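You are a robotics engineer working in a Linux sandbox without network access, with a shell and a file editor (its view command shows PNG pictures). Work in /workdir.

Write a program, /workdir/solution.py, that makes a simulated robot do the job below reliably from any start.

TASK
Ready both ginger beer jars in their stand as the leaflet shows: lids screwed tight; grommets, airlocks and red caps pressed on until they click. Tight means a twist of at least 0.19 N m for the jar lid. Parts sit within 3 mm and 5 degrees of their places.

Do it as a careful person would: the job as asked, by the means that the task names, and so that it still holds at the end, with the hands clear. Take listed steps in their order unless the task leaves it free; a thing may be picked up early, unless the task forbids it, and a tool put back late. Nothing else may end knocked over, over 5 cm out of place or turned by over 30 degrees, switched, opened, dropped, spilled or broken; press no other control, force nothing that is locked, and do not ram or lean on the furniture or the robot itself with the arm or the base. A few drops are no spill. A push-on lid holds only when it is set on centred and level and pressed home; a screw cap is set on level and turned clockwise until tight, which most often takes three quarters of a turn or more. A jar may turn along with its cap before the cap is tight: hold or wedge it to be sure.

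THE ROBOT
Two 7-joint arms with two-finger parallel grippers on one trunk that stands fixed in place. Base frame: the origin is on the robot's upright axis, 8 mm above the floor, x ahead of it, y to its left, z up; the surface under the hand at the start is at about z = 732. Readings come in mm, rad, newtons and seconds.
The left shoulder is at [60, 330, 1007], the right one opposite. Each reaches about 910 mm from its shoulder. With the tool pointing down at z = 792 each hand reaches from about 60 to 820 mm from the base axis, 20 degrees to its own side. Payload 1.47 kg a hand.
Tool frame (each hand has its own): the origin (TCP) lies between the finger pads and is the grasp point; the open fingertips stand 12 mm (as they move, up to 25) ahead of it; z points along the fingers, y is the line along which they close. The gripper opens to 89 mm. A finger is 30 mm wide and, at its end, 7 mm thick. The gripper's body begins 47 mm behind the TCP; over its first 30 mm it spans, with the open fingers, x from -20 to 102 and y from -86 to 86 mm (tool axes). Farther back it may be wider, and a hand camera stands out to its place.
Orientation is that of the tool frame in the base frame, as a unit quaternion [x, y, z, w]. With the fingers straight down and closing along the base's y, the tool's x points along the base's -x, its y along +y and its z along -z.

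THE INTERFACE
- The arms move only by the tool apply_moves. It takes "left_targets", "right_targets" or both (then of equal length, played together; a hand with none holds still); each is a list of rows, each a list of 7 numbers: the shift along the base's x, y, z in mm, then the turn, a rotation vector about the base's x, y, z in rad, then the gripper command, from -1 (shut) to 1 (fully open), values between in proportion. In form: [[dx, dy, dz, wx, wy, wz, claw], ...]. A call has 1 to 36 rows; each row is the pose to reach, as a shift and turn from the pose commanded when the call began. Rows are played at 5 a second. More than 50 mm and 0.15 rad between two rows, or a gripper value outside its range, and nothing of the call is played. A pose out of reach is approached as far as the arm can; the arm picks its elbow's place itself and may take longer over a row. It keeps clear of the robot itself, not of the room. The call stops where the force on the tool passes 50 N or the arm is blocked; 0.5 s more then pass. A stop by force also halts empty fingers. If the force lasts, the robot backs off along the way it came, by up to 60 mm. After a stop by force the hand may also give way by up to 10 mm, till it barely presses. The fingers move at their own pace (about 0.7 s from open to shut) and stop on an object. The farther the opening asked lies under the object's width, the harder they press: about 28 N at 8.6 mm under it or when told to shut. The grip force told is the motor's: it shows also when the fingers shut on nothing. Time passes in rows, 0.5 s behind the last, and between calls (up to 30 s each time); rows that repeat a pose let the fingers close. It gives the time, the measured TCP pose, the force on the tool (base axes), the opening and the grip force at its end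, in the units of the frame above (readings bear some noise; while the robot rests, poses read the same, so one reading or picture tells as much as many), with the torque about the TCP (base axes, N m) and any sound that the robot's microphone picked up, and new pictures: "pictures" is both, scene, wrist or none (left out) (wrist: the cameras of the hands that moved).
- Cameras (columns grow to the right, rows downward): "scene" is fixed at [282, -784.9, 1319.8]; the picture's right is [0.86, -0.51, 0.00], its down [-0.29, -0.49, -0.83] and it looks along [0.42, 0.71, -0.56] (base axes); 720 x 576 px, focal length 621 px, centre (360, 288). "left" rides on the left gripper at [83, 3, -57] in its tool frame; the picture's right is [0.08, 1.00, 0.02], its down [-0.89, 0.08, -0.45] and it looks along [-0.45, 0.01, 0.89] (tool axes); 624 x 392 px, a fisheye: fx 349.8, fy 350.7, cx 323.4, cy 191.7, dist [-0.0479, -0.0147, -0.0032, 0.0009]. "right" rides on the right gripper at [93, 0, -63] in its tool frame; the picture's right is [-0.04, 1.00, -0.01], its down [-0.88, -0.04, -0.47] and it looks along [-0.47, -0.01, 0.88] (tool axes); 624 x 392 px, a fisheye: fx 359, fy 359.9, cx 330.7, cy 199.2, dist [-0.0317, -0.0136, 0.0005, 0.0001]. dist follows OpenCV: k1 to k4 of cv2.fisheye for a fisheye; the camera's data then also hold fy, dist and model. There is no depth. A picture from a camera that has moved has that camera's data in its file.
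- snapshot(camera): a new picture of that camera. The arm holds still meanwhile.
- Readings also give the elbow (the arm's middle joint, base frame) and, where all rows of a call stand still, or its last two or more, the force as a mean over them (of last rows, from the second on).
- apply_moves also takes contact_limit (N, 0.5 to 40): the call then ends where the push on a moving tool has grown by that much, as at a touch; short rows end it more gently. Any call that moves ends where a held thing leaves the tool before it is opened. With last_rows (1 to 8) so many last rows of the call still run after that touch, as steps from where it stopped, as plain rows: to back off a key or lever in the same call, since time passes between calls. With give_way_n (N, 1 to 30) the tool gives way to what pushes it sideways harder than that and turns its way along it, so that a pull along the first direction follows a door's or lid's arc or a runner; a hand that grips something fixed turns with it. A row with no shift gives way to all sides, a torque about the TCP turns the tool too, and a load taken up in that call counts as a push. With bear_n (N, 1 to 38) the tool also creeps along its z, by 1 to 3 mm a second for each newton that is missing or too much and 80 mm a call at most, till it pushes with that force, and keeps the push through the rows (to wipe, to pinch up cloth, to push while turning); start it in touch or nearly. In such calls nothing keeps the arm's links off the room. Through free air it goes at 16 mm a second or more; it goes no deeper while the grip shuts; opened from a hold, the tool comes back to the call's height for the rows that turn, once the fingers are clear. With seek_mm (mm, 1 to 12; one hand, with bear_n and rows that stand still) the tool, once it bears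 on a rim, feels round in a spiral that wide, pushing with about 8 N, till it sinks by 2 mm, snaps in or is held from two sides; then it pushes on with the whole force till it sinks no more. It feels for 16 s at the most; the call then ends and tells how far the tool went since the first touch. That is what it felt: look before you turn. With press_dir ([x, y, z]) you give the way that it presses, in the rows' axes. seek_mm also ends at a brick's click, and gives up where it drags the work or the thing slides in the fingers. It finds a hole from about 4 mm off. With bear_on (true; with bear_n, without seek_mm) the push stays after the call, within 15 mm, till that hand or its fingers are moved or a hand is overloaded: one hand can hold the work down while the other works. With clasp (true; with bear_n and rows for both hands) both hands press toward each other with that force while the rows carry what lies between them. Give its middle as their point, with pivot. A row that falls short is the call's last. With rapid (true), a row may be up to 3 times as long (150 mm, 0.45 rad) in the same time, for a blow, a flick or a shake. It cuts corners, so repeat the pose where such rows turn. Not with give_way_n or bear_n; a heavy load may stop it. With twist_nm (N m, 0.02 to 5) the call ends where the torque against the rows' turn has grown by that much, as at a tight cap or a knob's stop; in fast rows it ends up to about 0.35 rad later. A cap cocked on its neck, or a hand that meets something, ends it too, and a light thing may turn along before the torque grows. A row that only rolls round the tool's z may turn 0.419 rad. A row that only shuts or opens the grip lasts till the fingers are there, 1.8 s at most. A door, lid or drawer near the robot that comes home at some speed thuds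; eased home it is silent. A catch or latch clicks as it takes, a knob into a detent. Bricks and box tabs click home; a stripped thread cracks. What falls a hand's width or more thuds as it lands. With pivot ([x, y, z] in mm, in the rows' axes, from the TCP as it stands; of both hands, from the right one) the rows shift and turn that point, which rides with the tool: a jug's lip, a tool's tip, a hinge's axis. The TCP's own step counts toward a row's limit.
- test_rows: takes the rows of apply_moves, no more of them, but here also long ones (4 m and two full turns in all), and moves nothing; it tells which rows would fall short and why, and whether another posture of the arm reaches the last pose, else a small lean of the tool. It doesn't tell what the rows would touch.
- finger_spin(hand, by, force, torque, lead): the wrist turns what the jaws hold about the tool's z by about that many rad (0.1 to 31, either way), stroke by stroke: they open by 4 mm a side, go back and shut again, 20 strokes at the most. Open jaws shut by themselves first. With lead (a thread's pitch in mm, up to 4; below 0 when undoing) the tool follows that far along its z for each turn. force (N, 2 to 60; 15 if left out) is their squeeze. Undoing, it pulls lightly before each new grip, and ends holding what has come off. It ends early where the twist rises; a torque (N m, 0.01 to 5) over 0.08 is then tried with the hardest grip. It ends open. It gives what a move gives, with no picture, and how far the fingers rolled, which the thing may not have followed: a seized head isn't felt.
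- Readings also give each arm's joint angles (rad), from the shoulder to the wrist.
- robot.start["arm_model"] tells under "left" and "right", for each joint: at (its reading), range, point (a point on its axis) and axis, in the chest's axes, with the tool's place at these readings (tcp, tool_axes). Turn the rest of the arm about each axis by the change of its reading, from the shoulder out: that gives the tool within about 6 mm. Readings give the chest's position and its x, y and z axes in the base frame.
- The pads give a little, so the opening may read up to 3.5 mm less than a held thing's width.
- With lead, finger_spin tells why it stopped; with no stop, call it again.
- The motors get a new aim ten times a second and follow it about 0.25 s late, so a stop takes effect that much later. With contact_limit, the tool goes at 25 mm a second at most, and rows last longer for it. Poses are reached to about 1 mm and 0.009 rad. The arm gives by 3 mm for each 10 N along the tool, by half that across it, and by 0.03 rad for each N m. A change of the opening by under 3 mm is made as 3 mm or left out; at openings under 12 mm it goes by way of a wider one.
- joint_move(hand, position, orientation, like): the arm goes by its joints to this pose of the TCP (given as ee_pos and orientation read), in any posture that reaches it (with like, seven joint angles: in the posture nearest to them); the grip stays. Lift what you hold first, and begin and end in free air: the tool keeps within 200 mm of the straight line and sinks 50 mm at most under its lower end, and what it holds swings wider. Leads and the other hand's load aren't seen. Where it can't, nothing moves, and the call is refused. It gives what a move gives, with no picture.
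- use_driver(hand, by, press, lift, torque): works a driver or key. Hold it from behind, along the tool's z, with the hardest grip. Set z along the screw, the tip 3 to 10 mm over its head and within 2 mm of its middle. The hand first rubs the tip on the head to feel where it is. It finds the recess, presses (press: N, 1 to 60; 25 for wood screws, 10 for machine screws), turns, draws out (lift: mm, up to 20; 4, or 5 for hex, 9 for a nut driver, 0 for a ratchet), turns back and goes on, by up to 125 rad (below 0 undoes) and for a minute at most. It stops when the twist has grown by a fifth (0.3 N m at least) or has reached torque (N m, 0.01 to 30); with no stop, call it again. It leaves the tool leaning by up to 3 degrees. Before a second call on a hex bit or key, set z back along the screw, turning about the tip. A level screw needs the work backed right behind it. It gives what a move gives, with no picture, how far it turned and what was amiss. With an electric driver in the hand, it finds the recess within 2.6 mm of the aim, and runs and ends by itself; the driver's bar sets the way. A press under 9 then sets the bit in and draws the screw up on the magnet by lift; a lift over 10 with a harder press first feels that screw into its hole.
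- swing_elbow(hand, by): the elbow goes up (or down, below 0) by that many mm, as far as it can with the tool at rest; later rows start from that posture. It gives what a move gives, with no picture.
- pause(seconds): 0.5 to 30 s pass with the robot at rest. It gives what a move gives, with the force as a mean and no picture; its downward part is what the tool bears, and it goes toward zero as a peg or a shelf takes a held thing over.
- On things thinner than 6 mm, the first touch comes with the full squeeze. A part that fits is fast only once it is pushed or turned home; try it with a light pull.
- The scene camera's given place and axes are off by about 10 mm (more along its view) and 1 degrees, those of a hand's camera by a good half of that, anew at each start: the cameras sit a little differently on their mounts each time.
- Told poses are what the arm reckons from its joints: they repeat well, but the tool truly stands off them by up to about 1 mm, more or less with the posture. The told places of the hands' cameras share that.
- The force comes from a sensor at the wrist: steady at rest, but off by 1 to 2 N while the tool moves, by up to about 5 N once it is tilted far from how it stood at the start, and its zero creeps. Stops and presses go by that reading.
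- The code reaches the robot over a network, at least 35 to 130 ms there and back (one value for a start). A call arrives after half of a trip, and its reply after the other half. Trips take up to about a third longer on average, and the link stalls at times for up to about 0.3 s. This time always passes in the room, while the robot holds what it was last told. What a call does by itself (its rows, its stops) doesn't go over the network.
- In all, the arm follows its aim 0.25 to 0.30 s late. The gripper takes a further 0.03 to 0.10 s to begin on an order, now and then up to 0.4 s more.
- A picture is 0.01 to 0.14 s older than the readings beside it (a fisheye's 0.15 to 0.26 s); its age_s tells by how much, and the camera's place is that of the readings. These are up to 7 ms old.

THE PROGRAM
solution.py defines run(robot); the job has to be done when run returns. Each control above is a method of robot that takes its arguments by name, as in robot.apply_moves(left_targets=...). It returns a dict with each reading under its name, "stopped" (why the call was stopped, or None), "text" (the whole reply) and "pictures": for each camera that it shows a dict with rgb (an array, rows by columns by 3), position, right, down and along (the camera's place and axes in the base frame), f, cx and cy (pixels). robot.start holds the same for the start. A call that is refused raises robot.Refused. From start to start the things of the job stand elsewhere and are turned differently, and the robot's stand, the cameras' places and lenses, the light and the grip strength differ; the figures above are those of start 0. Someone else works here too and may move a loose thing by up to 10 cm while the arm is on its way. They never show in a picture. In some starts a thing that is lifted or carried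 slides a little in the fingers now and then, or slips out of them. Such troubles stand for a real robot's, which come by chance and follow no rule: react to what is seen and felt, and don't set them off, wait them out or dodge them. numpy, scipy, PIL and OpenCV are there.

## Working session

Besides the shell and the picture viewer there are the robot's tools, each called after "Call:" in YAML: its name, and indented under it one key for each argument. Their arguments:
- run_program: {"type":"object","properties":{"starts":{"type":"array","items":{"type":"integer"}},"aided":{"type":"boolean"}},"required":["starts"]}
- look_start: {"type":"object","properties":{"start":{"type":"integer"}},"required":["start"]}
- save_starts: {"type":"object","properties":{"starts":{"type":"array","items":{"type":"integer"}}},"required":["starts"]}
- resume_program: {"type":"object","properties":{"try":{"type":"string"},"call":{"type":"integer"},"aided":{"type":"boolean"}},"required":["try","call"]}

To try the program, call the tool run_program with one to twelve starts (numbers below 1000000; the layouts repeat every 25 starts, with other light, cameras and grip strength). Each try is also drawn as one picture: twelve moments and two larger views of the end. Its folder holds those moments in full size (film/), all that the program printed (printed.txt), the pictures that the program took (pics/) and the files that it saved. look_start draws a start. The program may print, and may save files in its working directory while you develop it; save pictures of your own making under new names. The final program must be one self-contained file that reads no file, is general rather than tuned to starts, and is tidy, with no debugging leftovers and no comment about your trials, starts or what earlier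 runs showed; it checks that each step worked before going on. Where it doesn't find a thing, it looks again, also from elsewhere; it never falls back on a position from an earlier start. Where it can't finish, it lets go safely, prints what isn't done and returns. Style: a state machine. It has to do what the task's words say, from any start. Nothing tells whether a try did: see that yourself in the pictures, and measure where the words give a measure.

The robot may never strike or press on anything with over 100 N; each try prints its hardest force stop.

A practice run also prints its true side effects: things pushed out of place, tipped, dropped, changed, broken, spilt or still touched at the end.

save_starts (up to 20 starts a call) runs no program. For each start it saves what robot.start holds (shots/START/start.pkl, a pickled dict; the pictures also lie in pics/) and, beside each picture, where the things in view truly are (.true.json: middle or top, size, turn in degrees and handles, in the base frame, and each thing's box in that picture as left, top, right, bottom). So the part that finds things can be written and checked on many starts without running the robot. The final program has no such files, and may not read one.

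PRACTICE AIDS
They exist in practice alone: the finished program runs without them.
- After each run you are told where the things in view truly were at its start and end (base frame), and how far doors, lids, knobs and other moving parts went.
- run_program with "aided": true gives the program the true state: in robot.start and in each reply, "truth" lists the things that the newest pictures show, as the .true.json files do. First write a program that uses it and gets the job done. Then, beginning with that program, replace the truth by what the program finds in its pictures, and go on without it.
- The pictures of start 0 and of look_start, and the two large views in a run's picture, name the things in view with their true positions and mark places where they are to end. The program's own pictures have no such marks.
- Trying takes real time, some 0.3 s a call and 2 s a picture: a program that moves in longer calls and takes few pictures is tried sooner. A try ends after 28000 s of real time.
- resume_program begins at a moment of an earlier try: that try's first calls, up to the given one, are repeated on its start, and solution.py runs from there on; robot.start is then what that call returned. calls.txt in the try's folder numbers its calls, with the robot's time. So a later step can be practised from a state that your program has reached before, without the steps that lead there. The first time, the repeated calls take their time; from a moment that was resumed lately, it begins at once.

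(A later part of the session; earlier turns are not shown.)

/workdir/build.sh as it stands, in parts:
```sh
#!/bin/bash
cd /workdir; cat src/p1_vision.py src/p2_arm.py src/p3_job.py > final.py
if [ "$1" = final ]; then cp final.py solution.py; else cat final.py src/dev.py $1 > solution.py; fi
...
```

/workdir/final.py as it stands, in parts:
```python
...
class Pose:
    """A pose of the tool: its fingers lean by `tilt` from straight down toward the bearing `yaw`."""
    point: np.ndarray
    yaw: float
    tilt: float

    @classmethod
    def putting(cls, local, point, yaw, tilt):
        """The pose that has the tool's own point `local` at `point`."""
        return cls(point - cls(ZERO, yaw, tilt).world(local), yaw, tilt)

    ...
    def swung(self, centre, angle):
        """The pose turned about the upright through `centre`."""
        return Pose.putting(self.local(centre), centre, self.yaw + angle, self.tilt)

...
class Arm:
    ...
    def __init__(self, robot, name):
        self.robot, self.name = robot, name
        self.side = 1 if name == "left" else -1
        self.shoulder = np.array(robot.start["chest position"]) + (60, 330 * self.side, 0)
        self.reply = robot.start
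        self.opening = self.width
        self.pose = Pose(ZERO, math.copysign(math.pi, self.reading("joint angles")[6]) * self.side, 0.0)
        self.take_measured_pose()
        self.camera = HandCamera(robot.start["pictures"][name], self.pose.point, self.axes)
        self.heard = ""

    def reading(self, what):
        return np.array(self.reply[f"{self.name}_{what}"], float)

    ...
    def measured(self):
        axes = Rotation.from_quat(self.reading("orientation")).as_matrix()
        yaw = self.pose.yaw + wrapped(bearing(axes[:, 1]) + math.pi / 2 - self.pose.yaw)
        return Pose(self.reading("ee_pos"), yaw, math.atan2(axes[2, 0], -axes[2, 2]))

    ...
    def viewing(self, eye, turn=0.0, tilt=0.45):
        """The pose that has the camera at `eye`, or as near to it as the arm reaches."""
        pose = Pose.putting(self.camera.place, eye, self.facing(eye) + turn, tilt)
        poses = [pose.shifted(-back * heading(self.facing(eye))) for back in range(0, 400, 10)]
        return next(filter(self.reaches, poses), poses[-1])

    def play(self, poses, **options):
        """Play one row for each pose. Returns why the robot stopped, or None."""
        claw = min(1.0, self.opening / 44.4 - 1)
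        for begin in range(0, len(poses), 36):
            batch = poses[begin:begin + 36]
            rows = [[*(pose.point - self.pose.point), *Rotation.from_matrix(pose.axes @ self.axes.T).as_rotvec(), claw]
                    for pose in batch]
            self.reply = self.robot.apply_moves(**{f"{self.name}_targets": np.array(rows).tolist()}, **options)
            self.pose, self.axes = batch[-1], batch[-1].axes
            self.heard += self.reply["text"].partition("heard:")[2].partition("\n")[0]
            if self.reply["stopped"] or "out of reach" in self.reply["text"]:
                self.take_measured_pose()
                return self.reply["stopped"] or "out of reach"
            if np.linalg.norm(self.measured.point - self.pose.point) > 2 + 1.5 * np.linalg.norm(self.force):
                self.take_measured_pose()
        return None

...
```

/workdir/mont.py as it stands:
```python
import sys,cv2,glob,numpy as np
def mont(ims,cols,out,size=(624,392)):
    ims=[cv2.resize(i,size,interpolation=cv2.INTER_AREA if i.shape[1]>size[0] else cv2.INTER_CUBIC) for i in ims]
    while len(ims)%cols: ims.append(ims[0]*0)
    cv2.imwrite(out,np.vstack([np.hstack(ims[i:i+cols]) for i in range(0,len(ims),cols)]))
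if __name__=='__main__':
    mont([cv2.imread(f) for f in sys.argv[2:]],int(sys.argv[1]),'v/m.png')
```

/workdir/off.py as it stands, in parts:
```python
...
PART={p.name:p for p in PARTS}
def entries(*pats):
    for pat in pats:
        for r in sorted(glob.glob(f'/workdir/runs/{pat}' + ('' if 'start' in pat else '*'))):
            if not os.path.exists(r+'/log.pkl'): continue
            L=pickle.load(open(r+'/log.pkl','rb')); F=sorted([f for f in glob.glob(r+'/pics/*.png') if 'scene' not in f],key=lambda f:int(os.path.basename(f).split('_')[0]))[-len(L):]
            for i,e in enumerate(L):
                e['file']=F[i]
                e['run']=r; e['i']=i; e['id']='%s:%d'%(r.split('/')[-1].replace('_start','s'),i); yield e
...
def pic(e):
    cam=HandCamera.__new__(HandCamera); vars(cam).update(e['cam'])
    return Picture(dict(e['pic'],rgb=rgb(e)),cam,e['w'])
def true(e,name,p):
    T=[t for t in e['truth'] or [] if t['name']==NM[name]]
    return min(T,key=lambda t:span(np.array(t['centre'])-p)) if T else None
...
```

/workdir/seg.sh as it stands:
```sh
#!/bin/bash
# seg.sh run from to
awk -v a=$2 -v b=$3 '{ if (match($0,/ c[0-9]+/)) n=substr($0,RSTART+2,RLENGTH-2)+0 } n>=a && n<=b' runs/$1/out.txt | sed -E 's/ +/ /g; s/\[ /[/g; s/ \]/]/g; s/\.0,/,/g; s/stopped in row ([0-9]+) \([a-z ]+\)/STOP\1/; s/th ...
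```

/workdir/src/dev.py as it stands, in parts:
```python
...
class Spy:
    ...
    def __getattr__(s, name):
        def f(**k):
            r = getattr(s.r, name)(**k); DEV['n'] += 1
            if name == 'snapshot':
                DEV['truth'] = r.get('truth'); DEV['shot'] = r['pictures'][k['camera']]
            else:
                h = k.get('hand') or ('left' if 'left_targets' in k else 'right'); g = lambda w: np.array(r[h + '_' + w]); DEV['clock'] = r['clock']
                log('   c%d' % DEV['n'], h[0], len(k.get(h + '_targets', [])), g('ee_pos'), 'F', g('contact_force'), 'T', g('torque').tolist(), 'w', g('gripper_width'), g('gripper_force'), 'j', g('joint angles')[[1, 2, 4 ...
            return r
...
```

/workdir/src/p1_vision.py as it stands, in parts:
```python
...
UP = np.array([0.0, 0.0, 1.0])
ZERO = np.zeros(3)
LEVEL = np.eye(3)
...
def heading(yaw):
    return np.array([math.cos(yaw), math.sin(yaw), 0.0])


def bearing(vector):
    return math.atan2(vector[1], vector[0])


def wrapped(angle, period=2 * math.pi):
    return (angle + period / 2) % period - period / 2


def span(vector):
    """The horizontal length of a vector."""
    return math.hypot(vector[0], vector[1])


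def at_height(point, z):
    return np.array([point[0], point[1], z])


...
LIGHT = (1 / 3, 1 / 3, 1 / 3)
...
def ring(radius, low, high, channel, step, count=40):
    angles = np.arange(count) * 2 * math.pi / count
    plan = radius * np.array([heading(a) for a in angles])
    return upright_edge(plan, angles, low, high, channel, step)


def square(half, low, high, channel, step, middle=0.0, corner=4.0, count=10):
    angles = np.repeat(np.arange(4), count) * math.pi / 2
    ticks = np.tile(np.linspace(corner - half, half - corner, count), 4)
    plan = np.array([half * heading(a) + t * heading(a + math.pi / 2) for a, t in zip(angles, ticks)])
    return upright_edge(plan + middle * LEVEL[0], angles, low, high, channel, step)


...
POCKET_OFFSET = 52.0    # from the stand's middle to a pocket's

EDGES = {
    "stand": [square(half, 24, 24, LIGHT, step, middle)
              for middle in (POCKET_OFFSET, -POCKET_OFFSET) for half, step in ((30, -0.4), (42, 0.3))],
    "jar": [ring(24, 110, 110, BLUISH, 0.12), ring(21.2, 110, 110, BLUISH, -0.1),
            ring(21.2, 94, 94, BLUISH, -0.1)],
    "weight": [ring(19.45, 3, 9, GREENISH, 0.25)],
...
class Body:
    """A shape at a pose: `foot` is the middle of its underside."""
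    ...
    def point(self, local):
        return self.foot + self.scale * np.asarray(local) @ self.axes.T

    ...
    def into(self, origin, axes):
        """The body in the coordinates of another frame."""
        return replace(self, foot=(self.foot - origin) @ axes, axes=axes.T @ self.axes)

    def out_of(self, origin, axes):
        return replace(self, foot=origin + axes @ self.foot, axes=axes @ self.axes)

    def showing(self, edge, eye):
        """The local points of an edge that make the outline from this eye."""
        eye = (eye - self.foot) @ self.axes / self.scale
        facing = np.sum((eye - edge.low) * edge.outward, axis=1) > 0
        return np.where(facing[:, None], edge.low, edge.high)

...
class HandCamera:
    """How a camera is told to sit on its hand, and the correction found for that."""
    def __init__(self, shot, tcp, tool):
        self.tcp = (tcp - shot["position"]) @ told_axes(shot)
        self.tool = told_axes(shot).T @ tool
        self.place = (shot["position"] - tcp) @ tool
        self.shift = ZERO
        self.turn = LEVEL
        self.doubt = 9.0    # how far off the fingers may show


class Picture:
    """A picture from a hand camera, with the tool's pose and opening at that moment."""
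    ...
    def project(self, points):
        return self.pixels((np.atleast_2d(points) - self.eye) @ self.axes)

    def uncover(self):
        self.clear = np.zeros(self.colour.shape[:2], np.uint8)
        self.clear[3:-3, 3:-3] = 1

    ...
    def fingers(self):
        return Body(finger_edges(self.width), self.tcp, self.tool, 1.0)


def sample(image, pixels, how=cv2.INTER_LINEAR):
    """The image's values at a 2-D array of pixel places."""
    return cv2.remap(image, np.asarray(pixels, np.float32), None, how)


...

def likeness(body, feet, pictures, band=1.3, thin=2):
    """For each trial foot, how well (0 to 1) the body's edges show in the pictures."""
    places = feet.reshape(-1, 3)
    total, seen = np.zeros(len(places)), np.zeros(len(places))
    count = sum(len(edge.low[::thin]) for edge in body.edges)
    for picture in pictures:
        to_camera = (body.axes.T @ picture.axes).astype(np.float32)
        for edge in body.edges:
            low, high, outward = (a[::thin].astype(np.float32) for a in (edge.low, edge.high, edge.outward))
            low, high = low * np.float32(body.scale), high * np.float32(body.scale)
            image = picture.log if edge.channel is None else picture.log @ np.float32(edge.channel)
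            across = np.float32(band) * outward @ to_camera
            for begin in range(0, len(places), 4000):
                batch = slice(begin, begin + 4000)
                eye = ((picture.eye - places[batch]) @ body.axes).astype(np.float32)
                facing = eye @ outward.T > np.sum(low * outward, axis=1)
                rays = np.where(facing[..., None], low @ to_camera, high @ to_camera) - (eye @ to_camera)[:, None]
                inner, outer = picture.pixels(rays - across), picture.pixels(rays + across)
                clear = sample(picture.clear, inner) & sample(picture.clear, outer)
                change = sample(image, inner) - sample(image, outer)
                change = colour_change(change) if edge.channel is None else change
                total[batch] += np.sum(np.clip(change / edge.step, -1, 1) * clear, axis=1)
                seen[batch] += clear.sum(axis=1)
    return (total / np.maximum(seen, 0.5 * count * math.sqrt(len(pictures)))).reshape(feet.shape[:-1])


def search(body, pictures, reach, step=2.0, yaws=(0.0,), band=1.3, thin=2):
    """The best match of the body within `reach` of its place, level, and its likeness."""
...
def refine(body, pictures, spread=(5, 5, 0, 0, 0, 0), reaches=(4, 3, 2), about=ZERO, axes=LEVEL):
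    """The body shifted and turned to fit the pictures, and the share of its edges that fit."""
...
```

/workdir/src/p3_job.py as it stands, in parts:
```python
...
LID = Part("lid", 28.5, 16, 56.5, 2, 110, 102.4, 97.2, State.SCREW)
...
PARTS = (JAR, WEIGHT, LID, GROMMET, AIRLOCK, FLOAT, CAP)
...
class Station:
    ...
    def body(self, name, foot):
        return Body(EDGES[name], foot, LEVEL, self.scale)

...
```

View /workdir/v/m.png

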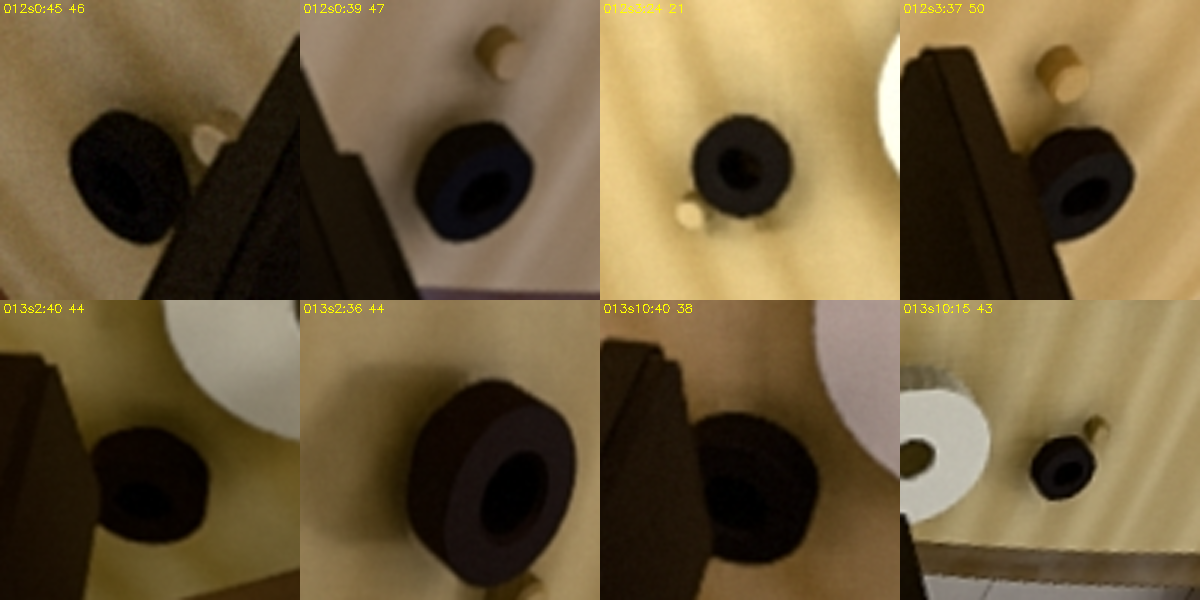

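```bash
cd /workdir && cat > a5.py <<'E'
from off import *
E=list(entries(*sys.argv[1:])); R={}
def fit(P,held,part):
    b=held.out_of(P.tcp,P.tool)
    b,s=search(b,[P],4,1.0)
    b,sh=refine(b,[P],(3,3,0,0,0,0))
    return b,s,sh
for i,e in enumerate(E):
    if e['state']=='carry' and E[i-1]['state']=='grasp' and e['w']>5:
        n=e['part']; part=PART[n]; held=Body(EDGES[n],*e['held'],e['scale'])
        P0,P1=pic(E[i-1]),pic(e)
        a,s0,h0=fit(P0,held,part); b,s1,h1=fit(P1,held,part)
        t=true(E[i-1],n,a.foot); t1=true(e,n,b.foot)
        ea=(a.foot-t['centre'])[:2]; eb=(held.out_of(P0.tcp,P0.tool).foot-t['centre'])[:2]
        a=a.into(P0.tcp,P0.tool); b=b.into(P1.tcp,P1.tool)
        R.setdefault(n,[]).append([*(a.foot-held.foot)[:2],*(b.foot-a.foot)[:2],s0*10,s1*10,h0*10,h1*10,np.linalg.norm(ea),np.linalg.norm(eb)])
print('ref-blind xy, carry-ref xy, scores, shares, err fit, err blind')
for n,v in R.items():
    v=np.array(v); print(n,len(v),'\n mean',v.mean(0),'\n min ',v.min(0),'\n max ',v.max(0))
E
python a5.py 012 013; ./seg.sh 013_start1 115 119 | cut -c1-200; for r in runs/012* runs/013*; do awk '/^STATE/{if(s=="screw")printf "%d ", substr($(NF-1),2)-c; s=$(NF-2); c=substr($(NF-1),2)}' $r/out.txt; done
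```

```text
ref-blind xy, carry-ref xy, scores, shares, err fit, err blind
jar 14 
 mean [ 0.2  0.  -0.  -0.   8.1  7.8  8.9  8.2  0.8  0.9] 
 min  [-0.3 -0.6 -0.1 -0.1  6.7  6.8  7.9  6.3  0.4  0.2] 
 max  [0.5 1.1 0.  0.1 9.1 9.1 9.5 9.3 1.5 2. ]
weight 14 
 mean [0.4 0.  0.1 0.3 8.2 9.3 8.  7.4 1.2 0.8] 
 min  [-0.5 -0.2 -0.3 -0.1  5.   5.8  5.6  4.4  0.4  0.2] 
 max  [ 0.7  1.1  0.6  2.9  9.8 10.  10.   9.   1.6  1.3]
lid 14 
 mean [0.  0.  0.  0.  9.8 8.4 9.2 8.3 0.7 0.7] 
 min  [-0.3 -0.2 -0.3 -0.1  9.3  5.9  8.3  6.8  0.1  0.1] 
 max  [ 0.4  0.3  0.3  0.2 10.  10.  10.   9.6  1.3  1.2]
grommet 14 
 mean [ 0.3  0.2 -0.  -0.1  9.6  9.4  8.5  8.4  0.8  0.8] 
 min  [-0.5 -0.7 -0.1 -1.1  9.   8.7  7.   6.3  0.1  0.3] 
 max  [ 2.6  0.7  0.   0.3 10.  10.   9.5  9.5  1.5  2.2]
airlock 13 
 mean [ 0.   0.1  0.1 -0.   8.5  6.7  8.2  6.9  1.   0.9] 
 min  [-0.3 -0.1  0.  -0.2  6.8  5.   7.   6.1  0.2  0.2] 
 max  [0.4 0.4 0.4 0.2 9.6 8.2 8.8 8.5 1.7 1.7]
float 13 
 mean [-0.2  0.1  0.1  0.   9.9 10.   8.6  8.9  0.6  0.7] 
 min  [-0.4 -0.2 -0.  -0.1  9.4  9.7  6.2  6.7  0.1  0.2] 
 max  [ 0.2  0.3  0.2  0.2 10.  10.  10.  10.   1.3  1.2]
cap 13 
 mean [-0.   0.  -0.   0.   9.9 10.   9.3  9.3  0.6  0.6] 
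 min  [-0.3 -0.1 -0.2 -0.2  9.5  9.9  5.7  5.9  0.2  0.2] 
 max  [ 0.3  0.1  0.1  0.2 10.  10.  10.  10.   1.4  1.4]
 c115 r 2 [515.7 -345.7 782.6] F [0.6 -0.2 0.9] w 56.0 28.1 
 pic 34 c116 [518, -346, 764.0] y81 t0 [756, 772.0]
 refine lid 0.94 [518.5 -346.1 755.7] yaw 0.0 lean 0.2 err [0.5 -0.1] 
 c117 r 7 [515.8 -345.8 910.2] F [0.5 -0.2 0.7] w 24.9 3.3 heard: thud | STOP7: the held thing left the tool
STATE right lid carry c117 t212
 c118 r 10 [566.1 -200.9 909.7] F [0.4 -0.3 0.5] w 0.0 22.5 
 pic 35 c119 [513, -347, 764.0] y25 t0 [756, 772.0]
STATE right lid find c119 t215
73 71 88 95 74 73 81 83 91 91 65 81 80 84 
```

```bash
cd /workdir && cat > a6.py <<'E'
from off import *
np.set_printoptions(precision=2)
E=list(entries(*sys.argv[1:])); R={}; N={}; Z={}; D={}; S={}
for i,e in enumerate(E):
    if e['state']=='check':
        P=pic(e); k=PARTS.index(PART[e['part']])
        for part,T in zip(PARTS[k:k+2],(R,N)):
            h=part.set_at if part is LID else part.home
            b,s=search(Body(EDGES[part.name],e['seat']+e['scale']*h*UP,LEVEL,e['scale']),[P],8,1.0)
            T.setdefault(part.name,[]).append(s)
            if T is R: D.setdefault(part.name,[]).append(span(refine(b,[P])[0].foot-e['seat']))
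    if e['state']=='find':
        P=pic(e); n=e['part']; t=true(e,n,P.eye)
        b,s=search(Body(EDGES[n],at_height(t['centre'],e['level']),LEVEL,e['scale']),[P],6,1.0)
        Z.setdefault(n,[]).append(refine(b,[P],(5,5,10,0,0,0))[0].foot[2]-e['level']); S.setdefault(n,[]).append(s)
for n in R: print(n,'in',np.sort(R[n])[[0,1,2,-1]],'absent',np.sort(N.get(n,[0,0]))[-2:],'off',np.sort(D[n])[-3:],'find z',np.sort(Z[n])[[0,1,-2,-1]],'find',np.sort(S[n])[:2])
E
python a6.py 012 013
```

```text
jar in [0.83 0.84 0.85 1.  ] absent [0 0] off [0.84 0.85 1.22] find z [-2.16 -2.07  0.66  0.87] find [0.95 0.97]
weight in [0.92 0.92 0.92 1.  ] absent [0.19 0.22] off [1.81 2.13 2.14] find z [-0.39 -0.36  2.35  2.85] find [0.74 1.  ]
lid in [0.98 0.99 0.99 1.  ] absent [0.43 0.44] off [0.74 0.83 0.9 ] find z [-1.92 -1.87  0.88  0.9 ] find [1. 1.]
grommet in [1. 1. 1. 1.] absent [0.32 0.33] off [1.   1.19 1.26] find z [-0.51 -0.48  2.79  3.07] find [0.95 0.98]
airlock in [0.61 0.68 0.72 0.8 ] absent [0.39 0.5 ] off [0.93 0.94 1.23] find z [-4.29 -3.73 -0.71 -0.51] find [0.76 0.78]
float in [0.51 0.59 0.63 0.92] absent [0.35 0.36] off [1.71 2.24 5.31] find z [-7.83 -7.57 -2.07 -2.01] find [0.94 0.95]
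cap in [0.39 0.98 0.99 1.  ] absent [0.04 0.08] off [0.8  1.22 9.  ] find z [-1.89 -1.17  1.3   2.09] find [0.9  0.91]
```

```bash
cd /workdir && grep -h -A6 'jar carry' runs/01[23]*/out.txt | grep 'search stand' | awk '{printf "%s ", $3}'; echo; grep -h -B1 -A0 'STATE.* set ' runs/01[23]*/out.txt | grep refine | awk '{printf "%s:%s ", $2,$3}' | tr ' ' '\n' | sort | awk -F: '{if($1!=p)printf "\n%s ",$1; p=$1; if(n[$1]++<5)printf "%s ",$2}'; echo; grep -h -B2 'STATE.* set ' runs/01[23]*/out.txt | grep search | awk '{print $2":"$3}' | sort | awk -F: '{if($1!=p)printf "\n%s ",$1; p=$1; if(n[$1]++<5)printf "%s ",$2}'; echo; grep -h -m2 'search stand' runs/01[23]*/out.txt | awk '{printf "%s ", $3}'; ./seg.sh 013_start2 112 140 1 | sed -E 's/ j \[.*el \[[^]]*\]//' | cut -c1-150
```

```text
0.96 0.68 0.93 0.69 0.95 0.71 0.95 0.70 0.95 0.60 0.91 0.92 0.56 0.92 

jar 0.57 0.66 0.78 0.80 0.82 
lid 0.72 0.82 0.85 0.87 0.88 
stand 0.62 0.64 0.64 0.64 0.67 

jar 0.91 0.93 0.97 0.97 0.98 
lid 0.87 0.87 0.87 0.90 0.91 
stand 0.56 0.60 0.68 0.69 0.70 
0.94 0.93 0.96 0.96 0.99 0.98 0.99 0.98 0.82 0.92 0.83 0.73 0.72 0.76 0.73 0.68  pic 35 c112 [558, -193, 763.0] y-158 t0 [756, 771.0]
 search lid 1.00 [557.7 -192.5 755.1] yaw 0.0 lean 0.0 err [-0.3 0.5] 
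 refine lid 1.00 [558.2 -193. 755.1] yaw -0.0 lean 0.0 err [0.2 0.] 
 c113 r 11 [554.5 -193.5 781.3] F [0. 0.9 -0.3] T [-0.12, -0.01, -0.02] w 66.0 0.0 
 c114 r 2 [554.5 -193.5 781.5] F [0. 0.8 -0.3] T [-0.11, 0, -0.01] w 54.0 27.8 
 pic 36 c115 [558, -193, 763.0] y-158 t0 [756, 771.0]
 refine lid 0.94 [557.6 -192.9 754.7] yaw -0.0 lean 0.3 err [-0.4 0.1] 
 c116 r 7 [554.7 -194.1 905.4] F [0.1 0.8 -0.6] T [-0.1, -0.02, -0.02] w 54.0 27.7 
STATE right lid carry c116 t203
 c117 r 9 [636. -72.4 904.9] F [0.1 0.7 -0.5] T [-0.09, 0.01, -0.01] w 54.0 27.5 
 pic 37 c118 [639, -71, 887.0] y-150 t0 [879, 895.0]
 refine lid 0.96 [639.4 -71.3 878.1] yaw 8.6 lean 0.1 err [0.4 -0.3] 
HELD right lid err [0.8 0.1 -0.8] tt 0
 search jar 1.00 [685. -51. 758.6] yaw 0.0 lean 0.0 err [-1. 0.] 1.0
 refine jar 0.80 [686. -51.3 758.6] yaw -0.0 lean 0.0 err [-0. -0.3] 1.0
STATE right lid set c118 t205
 c119 r 7 [681.7 -53.2 895.8] F [0.1 0.9 -0.5] T [-0.11, 0.01, -0.01] w 54.0 27.9 
 c120 r 14 [682.5 -52.8 884.2] F [0.6 0.8 0.4] T [-0.05, 0, -0.02] w 54.0 28.2 STOP13: touch
 c121 r 1 [681.9 -53.3 884.2] F [2.3 0.7 -0.1] T [-0.17, -0.15, 0.02] w 54.0 27.9 
 c122 r 2 [681.8 -53. 884.] F [0.1 0.6 -0.5] T [-0.08, -0.01, -0.01] w 64.1 0.1 
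 c123 r 4 [681.9 -53. 912.9] F [-0.1 0.7 -0.5] T [-0.1, -0.02, -0.02] w 64.1 0.1 
STATE right lid check c123 t214
 c124 r 5 [654.7 -65.2 927.9] F [0.1 0.8 -0.5] T [-0.1, -0.01, -0.01] w 88.1 0.0 
 pic 38 c125 [686, -51, 866.0] y-150 t0 [859, 874.0]
 search lid 1.00 [685. -51.3 856.6] yaw 0.0 lean 0.0 err [-1. -0.3] 
 refine lid 0.95 [685.5 -51.3 856.6] yaw 0.0 lean 0.0 err [-0.5 -0.3] 
STATE right lid screw c125 t216
 c126 r 5 [684.3 -51.7 908.8] F [-0.1 0.4 0.] T [-0.04, -0.02, 0.0] w 66.0 0.1 
 c127 r 4 [684.3 -51.7 878.1] F [-0.2 0.4 0.] T [-0.05, -0.03, 0.0] w 66.0 0.0 
 c128 r 2 [684.7 -52.1 878.] F [0.5 0.2 0.] T [-0.04, 0.01, 0.01] w 54.0 27.4 
 c129 r 3 [683.9 -51.9 878.] F [2.1 0.1 3.2] T [-0.11, 0, 0.02] w 54.0 27.5 
 c130 r 3 [684. -51.7 877.8] F [1.8 0. 3.4] T [-0.12, -0.09, 0.03] w 54.0 27.8 
 c131 r 3 [684.1 -51.5 877.6] F [1.4 0.2 2.5] T [-0.11, -0.04, 0.03] w 54.0 27.6 
 c132 r 3 [683.4 -51.4 877.4] F [1.9 0.6 3.7] T [-0.17, 0.02, 0.03] w 54.0 27.2 
 c133 r 1 [683.7 -51.4 877.4] F [1.3 0.8 0.5] T [-0.12, -0.07, -0.02] w 54.0 27.7 
 c134 r 2 [683.7 -51.5 877.4] F [0. 0.7 -0.2] T [-0.1, 0, -0.02] w 66.0 0.1 
 c135 r 8 [684.1 -51.7 878.7] F [-0.1 0.3 -0.2] T [-0.04, -0.01, 0.0] w 66.0 0.1 
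 c136 r 2 [684.7 -52.2 878.5] F [0.4 0.3 -0.1] T [-0.04, 0.01, -0.01] w 53.5 27.5 
 c137 r 3 [684.1 -52.1 878.3] F [0.7 0.7 3.2] T [-0.09, 0.07, 0.03] w 53.5 27.9 
 c138 r 3 [684.3 -52. 878.1] F [0.5 -0.1 3.7] T [-0.14, 0.1, 0.03] w 53.5 28.5 
 c139 r 3 [684.1 -51.6 878.] F [1.8 1. 3.2] T [-0.14, -0.04, 0.02] w 53.5 28.0 
 c140 r 3 [683.8 -51.4 877.7] F [1.7 0.7 3.1] T [-0.19, 0.01, 0.03] w 53.5 27.4 
```

```bash
cd /workdir && mkdir -p old && cp -r src old/src_ctx2 && python - <<'E'
import re
p='src/p1_vision.py'; s=open(p).read()
s=s.replace('''EDGES = {
    "stand": [square(half, 24, 24, LIGHT, step, middle)
              for middle in (POCKET_OFFSET, -POCKET_OFFSET) for half, step in ((30, -0.4), (42, 0.3))],
''','''
def pocket_edges(middle):
    return [square(30, 24, 24, LIGHT, -0.4, middle), square(42, 24, 24, LIGHT, 0.3, middle)]


EDGES = {
    "stand": pocket_edges(POCKET_OFFSET) + pocket_edges(-POCKET_OFFSET),
    "pocket": pocket_edges(0.0),
    "peg": [ring(3.6, 8.5, 8.5, LIGHT, 0.3, 24)],
''')
s=s.replace('''        self.place = (shot["position"] - tcp) @ tool
        self.shift = ZERO
        self.turn = LEVEL
        self.doubt = 9.0    # how far off the fingers may show
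''','''        self.place = (shot["position"] - tcp) @ tool
        self.reset()

    def reset(self):
        self.shift, self.turn = ZERO, LEVEL
        self.doubt = 9.0    # how far off the fingers may show
''')
s=s.replace('''    def showing(self, edge, eye):''','''    def outline(self):
        return self.point(np.concatenate([points for edge in self.edges for points in (edge.low, edge.high)]))

    def showing(self, edge, eye):''')
s=s.replace('''    def uncover(self):''','''    def shows(self, body):
        return bool(sample(self.clear, self.project(body.outline())[None]).all())

    def uncover(self):''')
open(p,'w').write(s)
E
cat > src/p2_arm.py <<'E'


# ---------------------------------------------------------------- moving

ARM_LENGTH = 636.0      # from shoulder to wrist, short of the full stretch
HAND_LENGTH = 247.0
WRIST_OFFSET = 76.0
WIDE_OPEN = 88.0


class Slipped(Exception):
    """The held part has left the fingers."""


@dataclass
class Pose:
    """A pose of the tool: its fingers lean by `tilt` from straight down toward the bearing `yaw`."""
    point: np.ndarray
    yaw: float
    tilt: float

    @classmethod
    def putting(cls, local, point, yaw, tilt):
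        """The pose that has the tool's own point `local` at `point`."""
        return cls(point - cls(ZERO, yaw, tilt).world(local), yaw, tilt)

    @property
    def axes(self):
        ahead = heading(self.yaw)
        x = math.cos(self.tilt) * ahead + math.sin(self.tilt) * UP
        z = math.sin(self.tilt) * ahead - math.cos(self.tilt) * UP
        return np.column_stack([x, heading(self.yaw - math.pi / 2), z])

    def world(self, local):
        return self.point + np.asarray(local) @ self.axes.T

    def local(self, point):
        return (point - self.point) @ self.axes

    def shifted(self, shift):
        return replace(self, point=self.point + shift)

    def raised(self, level):
        """The pose lifted to `level`, unless it is higher already."""
        return replace(self, point=at_height(self.point, max(self.point[2], level)))

    def swung(self, centre, angle):
        """The pose turned about the upright through `centre`."""
        return Pose.putting(self.local(centre), centre, self.yaw + angle, self.tilt)

    def path_to(self, goal, step, turn):
        """Poses on the straight way to the goal, at most `step` mm and `turn` rad apart."""
        count = math.ceil(max(np.linalg.norm(goal.point - self.point) / step,
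                              math.hypot(goal.yaw - self.yaw, goal.tilt - self.tilt) / turn, 1))
        columns = (np.linspace(a, b, count + 1)[1:] for a, b in zip(vars(self).values(), vars(goal).values()))
        return [Pose(*row) for row in zip(*columns)]


class Arm:
    """One arm with its gripper and camera. `pose` and `axes` are those last commanded."""

    def __init__(self, robot, name):
        self.robot, self.name = robot, name
        self.side = 1 if name == "left" else -1
        self.shoulder = np.array(robot.start["chest position"]) + (60, 330 * self.side, 0)
        self.reply = robot.start
        self.opening = self.width
        self.pose = Pose(ZERO, math.copysign(math.pi, self.reading("joint angles")[6]) * self.side, 0.0)
        self.take_measured_pose()
        self.camera = HandCamera(robot.start["pictures"][name], self.pose.point, self.axes)
        self.load_width = None  # the opening at which a part is held
        self.heard = ""

    def reading(self, what):
        return np.array(self.reply[f"{self.name}_{what}"], float)

    @property
    def width(self):
        return float(self.reading("gripper_width"))

    @property
    def squeezing(self):
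        return self.reading("gripper_force") > 1.2

    @property
    def force(self):
        return self.reading("contact_force")

    def twist(self, centre):
        """The torque on the tool about the upright through `centre`, in N m."""
        return (self.reading("torque") + np.cross(self.measured.point - centre, self.force) / 1000)[2]

    @property
    def measured(self):
        axes = Rotation.from_quat(self.reading("orientation")).as_matrix()
        yaw = self.pose.yaw + wrapped(bearing(axes[:, 1]) + math.pi / 2 - self.pose.yaw)
        return Pose(self.reading("ee_pos"), yaw, math.atan2(axes[2, 0], -axes[2, 2]))

    def take_measured_pose(self):
        self.pose = self.measured
        self.axes = Rotation.from_quat(self.reading("orientation")).as_matrix()

    def facing(self, point):
        return bearing(point - self.shoulder)

    def reaches(self, pose):
        along = pose.axes[:, 2]
        wrist = pose.point - HAND_LENGTH * along - self.shoulder
        aside = wrist - (wrist @ along) * along
        return np.linalg.norm(wrist - WRIST_OFFSET * aside / np.linalg.norm(aside)) < ARM_LENGTH

    def first_in_reach(self, poses):
        return next(filter(self.reaches, poses), poses[-1])

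    def viewing(self, eye, turn=0.0, tilt=0.45):
        """The pose that has the camera at `eye`, or as near to it as the arm reaches."""
        pose = Pose.putting(self.camera.place, eye, self.facing(eye) + turn, tilt)
        return self.first_in_reach([pose.shifted(-back * heading(self.facing(eye))) for back in range(0, 400, 10)])

    def listen(self, reply):
        self.heard += reply["text"].partition("heard:")[2].partition("\n")[0]
        return reply

    def play(self, poses, **options):
        """Play one row for each pose. Returns why the robot stopped short, or None."""
        claw = min(1.0, self.opening / 44.4 - 1)
        rows = [[*(pose.point - self.pose.point), *Rotation.from_matrix(pose.axes @ self.axes.T).as_rotvec(), claw]
                for pose in poses]
        options[f"{self.name}_targets"] = np.array(rows).tolist()
        self.reply = self.listen(self.robot.apply_moves(**options))
        self.pose, self.axes = poses[-1], poses[-1].axes
        stop = self.reply["stopped"] or ("out of reach" if "out of reach" in self.reply["text"] else None)
        if stop or np.linalg.norm(self.measured.point - self.pose.point) > 2 + 1.5 * np.linalg.norm(self.force):
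            self.take_measured_pose()
        if self.load_width and (self.width < self.load_width - 7 or not self.squeezing):
            self.load_width = None
            raise Slipped
        return stop

    def move(self, *goals, step=35.0, turn=0.11, rest=0, **options):
        """Go through the goals and stay `rest` rows. Returns why the robot stopped short, or None."""
        poses = [self.pose]
        for goal in goals:
            poses += poses[-1].path_to(goal, step, turn)
        poses = poses[1:] + poses[-1:] * rest
        while poses:
            batch, poses = poses[:36], poses[36:]
            stop = self.play(batch, **options)
            if stop and "left the tool" not in stop:
                return stop
            if stop:
                # Empty fingers that leave a pressed part end the call, too: go on from there.
                nearest = np.argmin([np.linalg.norm(pose.point - self.pose.point) for pose in batch])
                poses = self.pose.path_to(batch[nearest], step, turn) + batch[nearest + 1:] + poses
        return None

    def open_to(self, opening):
        self.opening, self.load_width = opening, None
        self.move(self.pose, rest=1)

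    def look(self):
        reply = self.listen(self.robot.snapshot(camera=self.name))
        return Picture(reply["pictures"][self.name], self.camera, self.width)
E
grep -h "left the tool" runs/01[23]*/out.txt | sed -E 's/.*el \[[^]]*\]//' | sort | uniq -c; grep -h "out of reach" runs/0*/printed.txt | head -3 | cut -c1-400
```

```text
      1  heard: thud | stopped in row 7 (right hand): the held thing left the tool; the commanded pose is now the measured one
      1  stopped in row 5 (right hand): the held thing left the tool; the commanded pose is now the measured one
      1  stopped in row 6 (left hand): the held thing left the tool; the commanded pose is now the measured one
      1  stopped in row 6 (right hand): the held thing left the tool; the commanded pose is now the measured one
      1  stopped in row 8 (left hand): the held thing left the tool; the commanded pose is now the measured one
```

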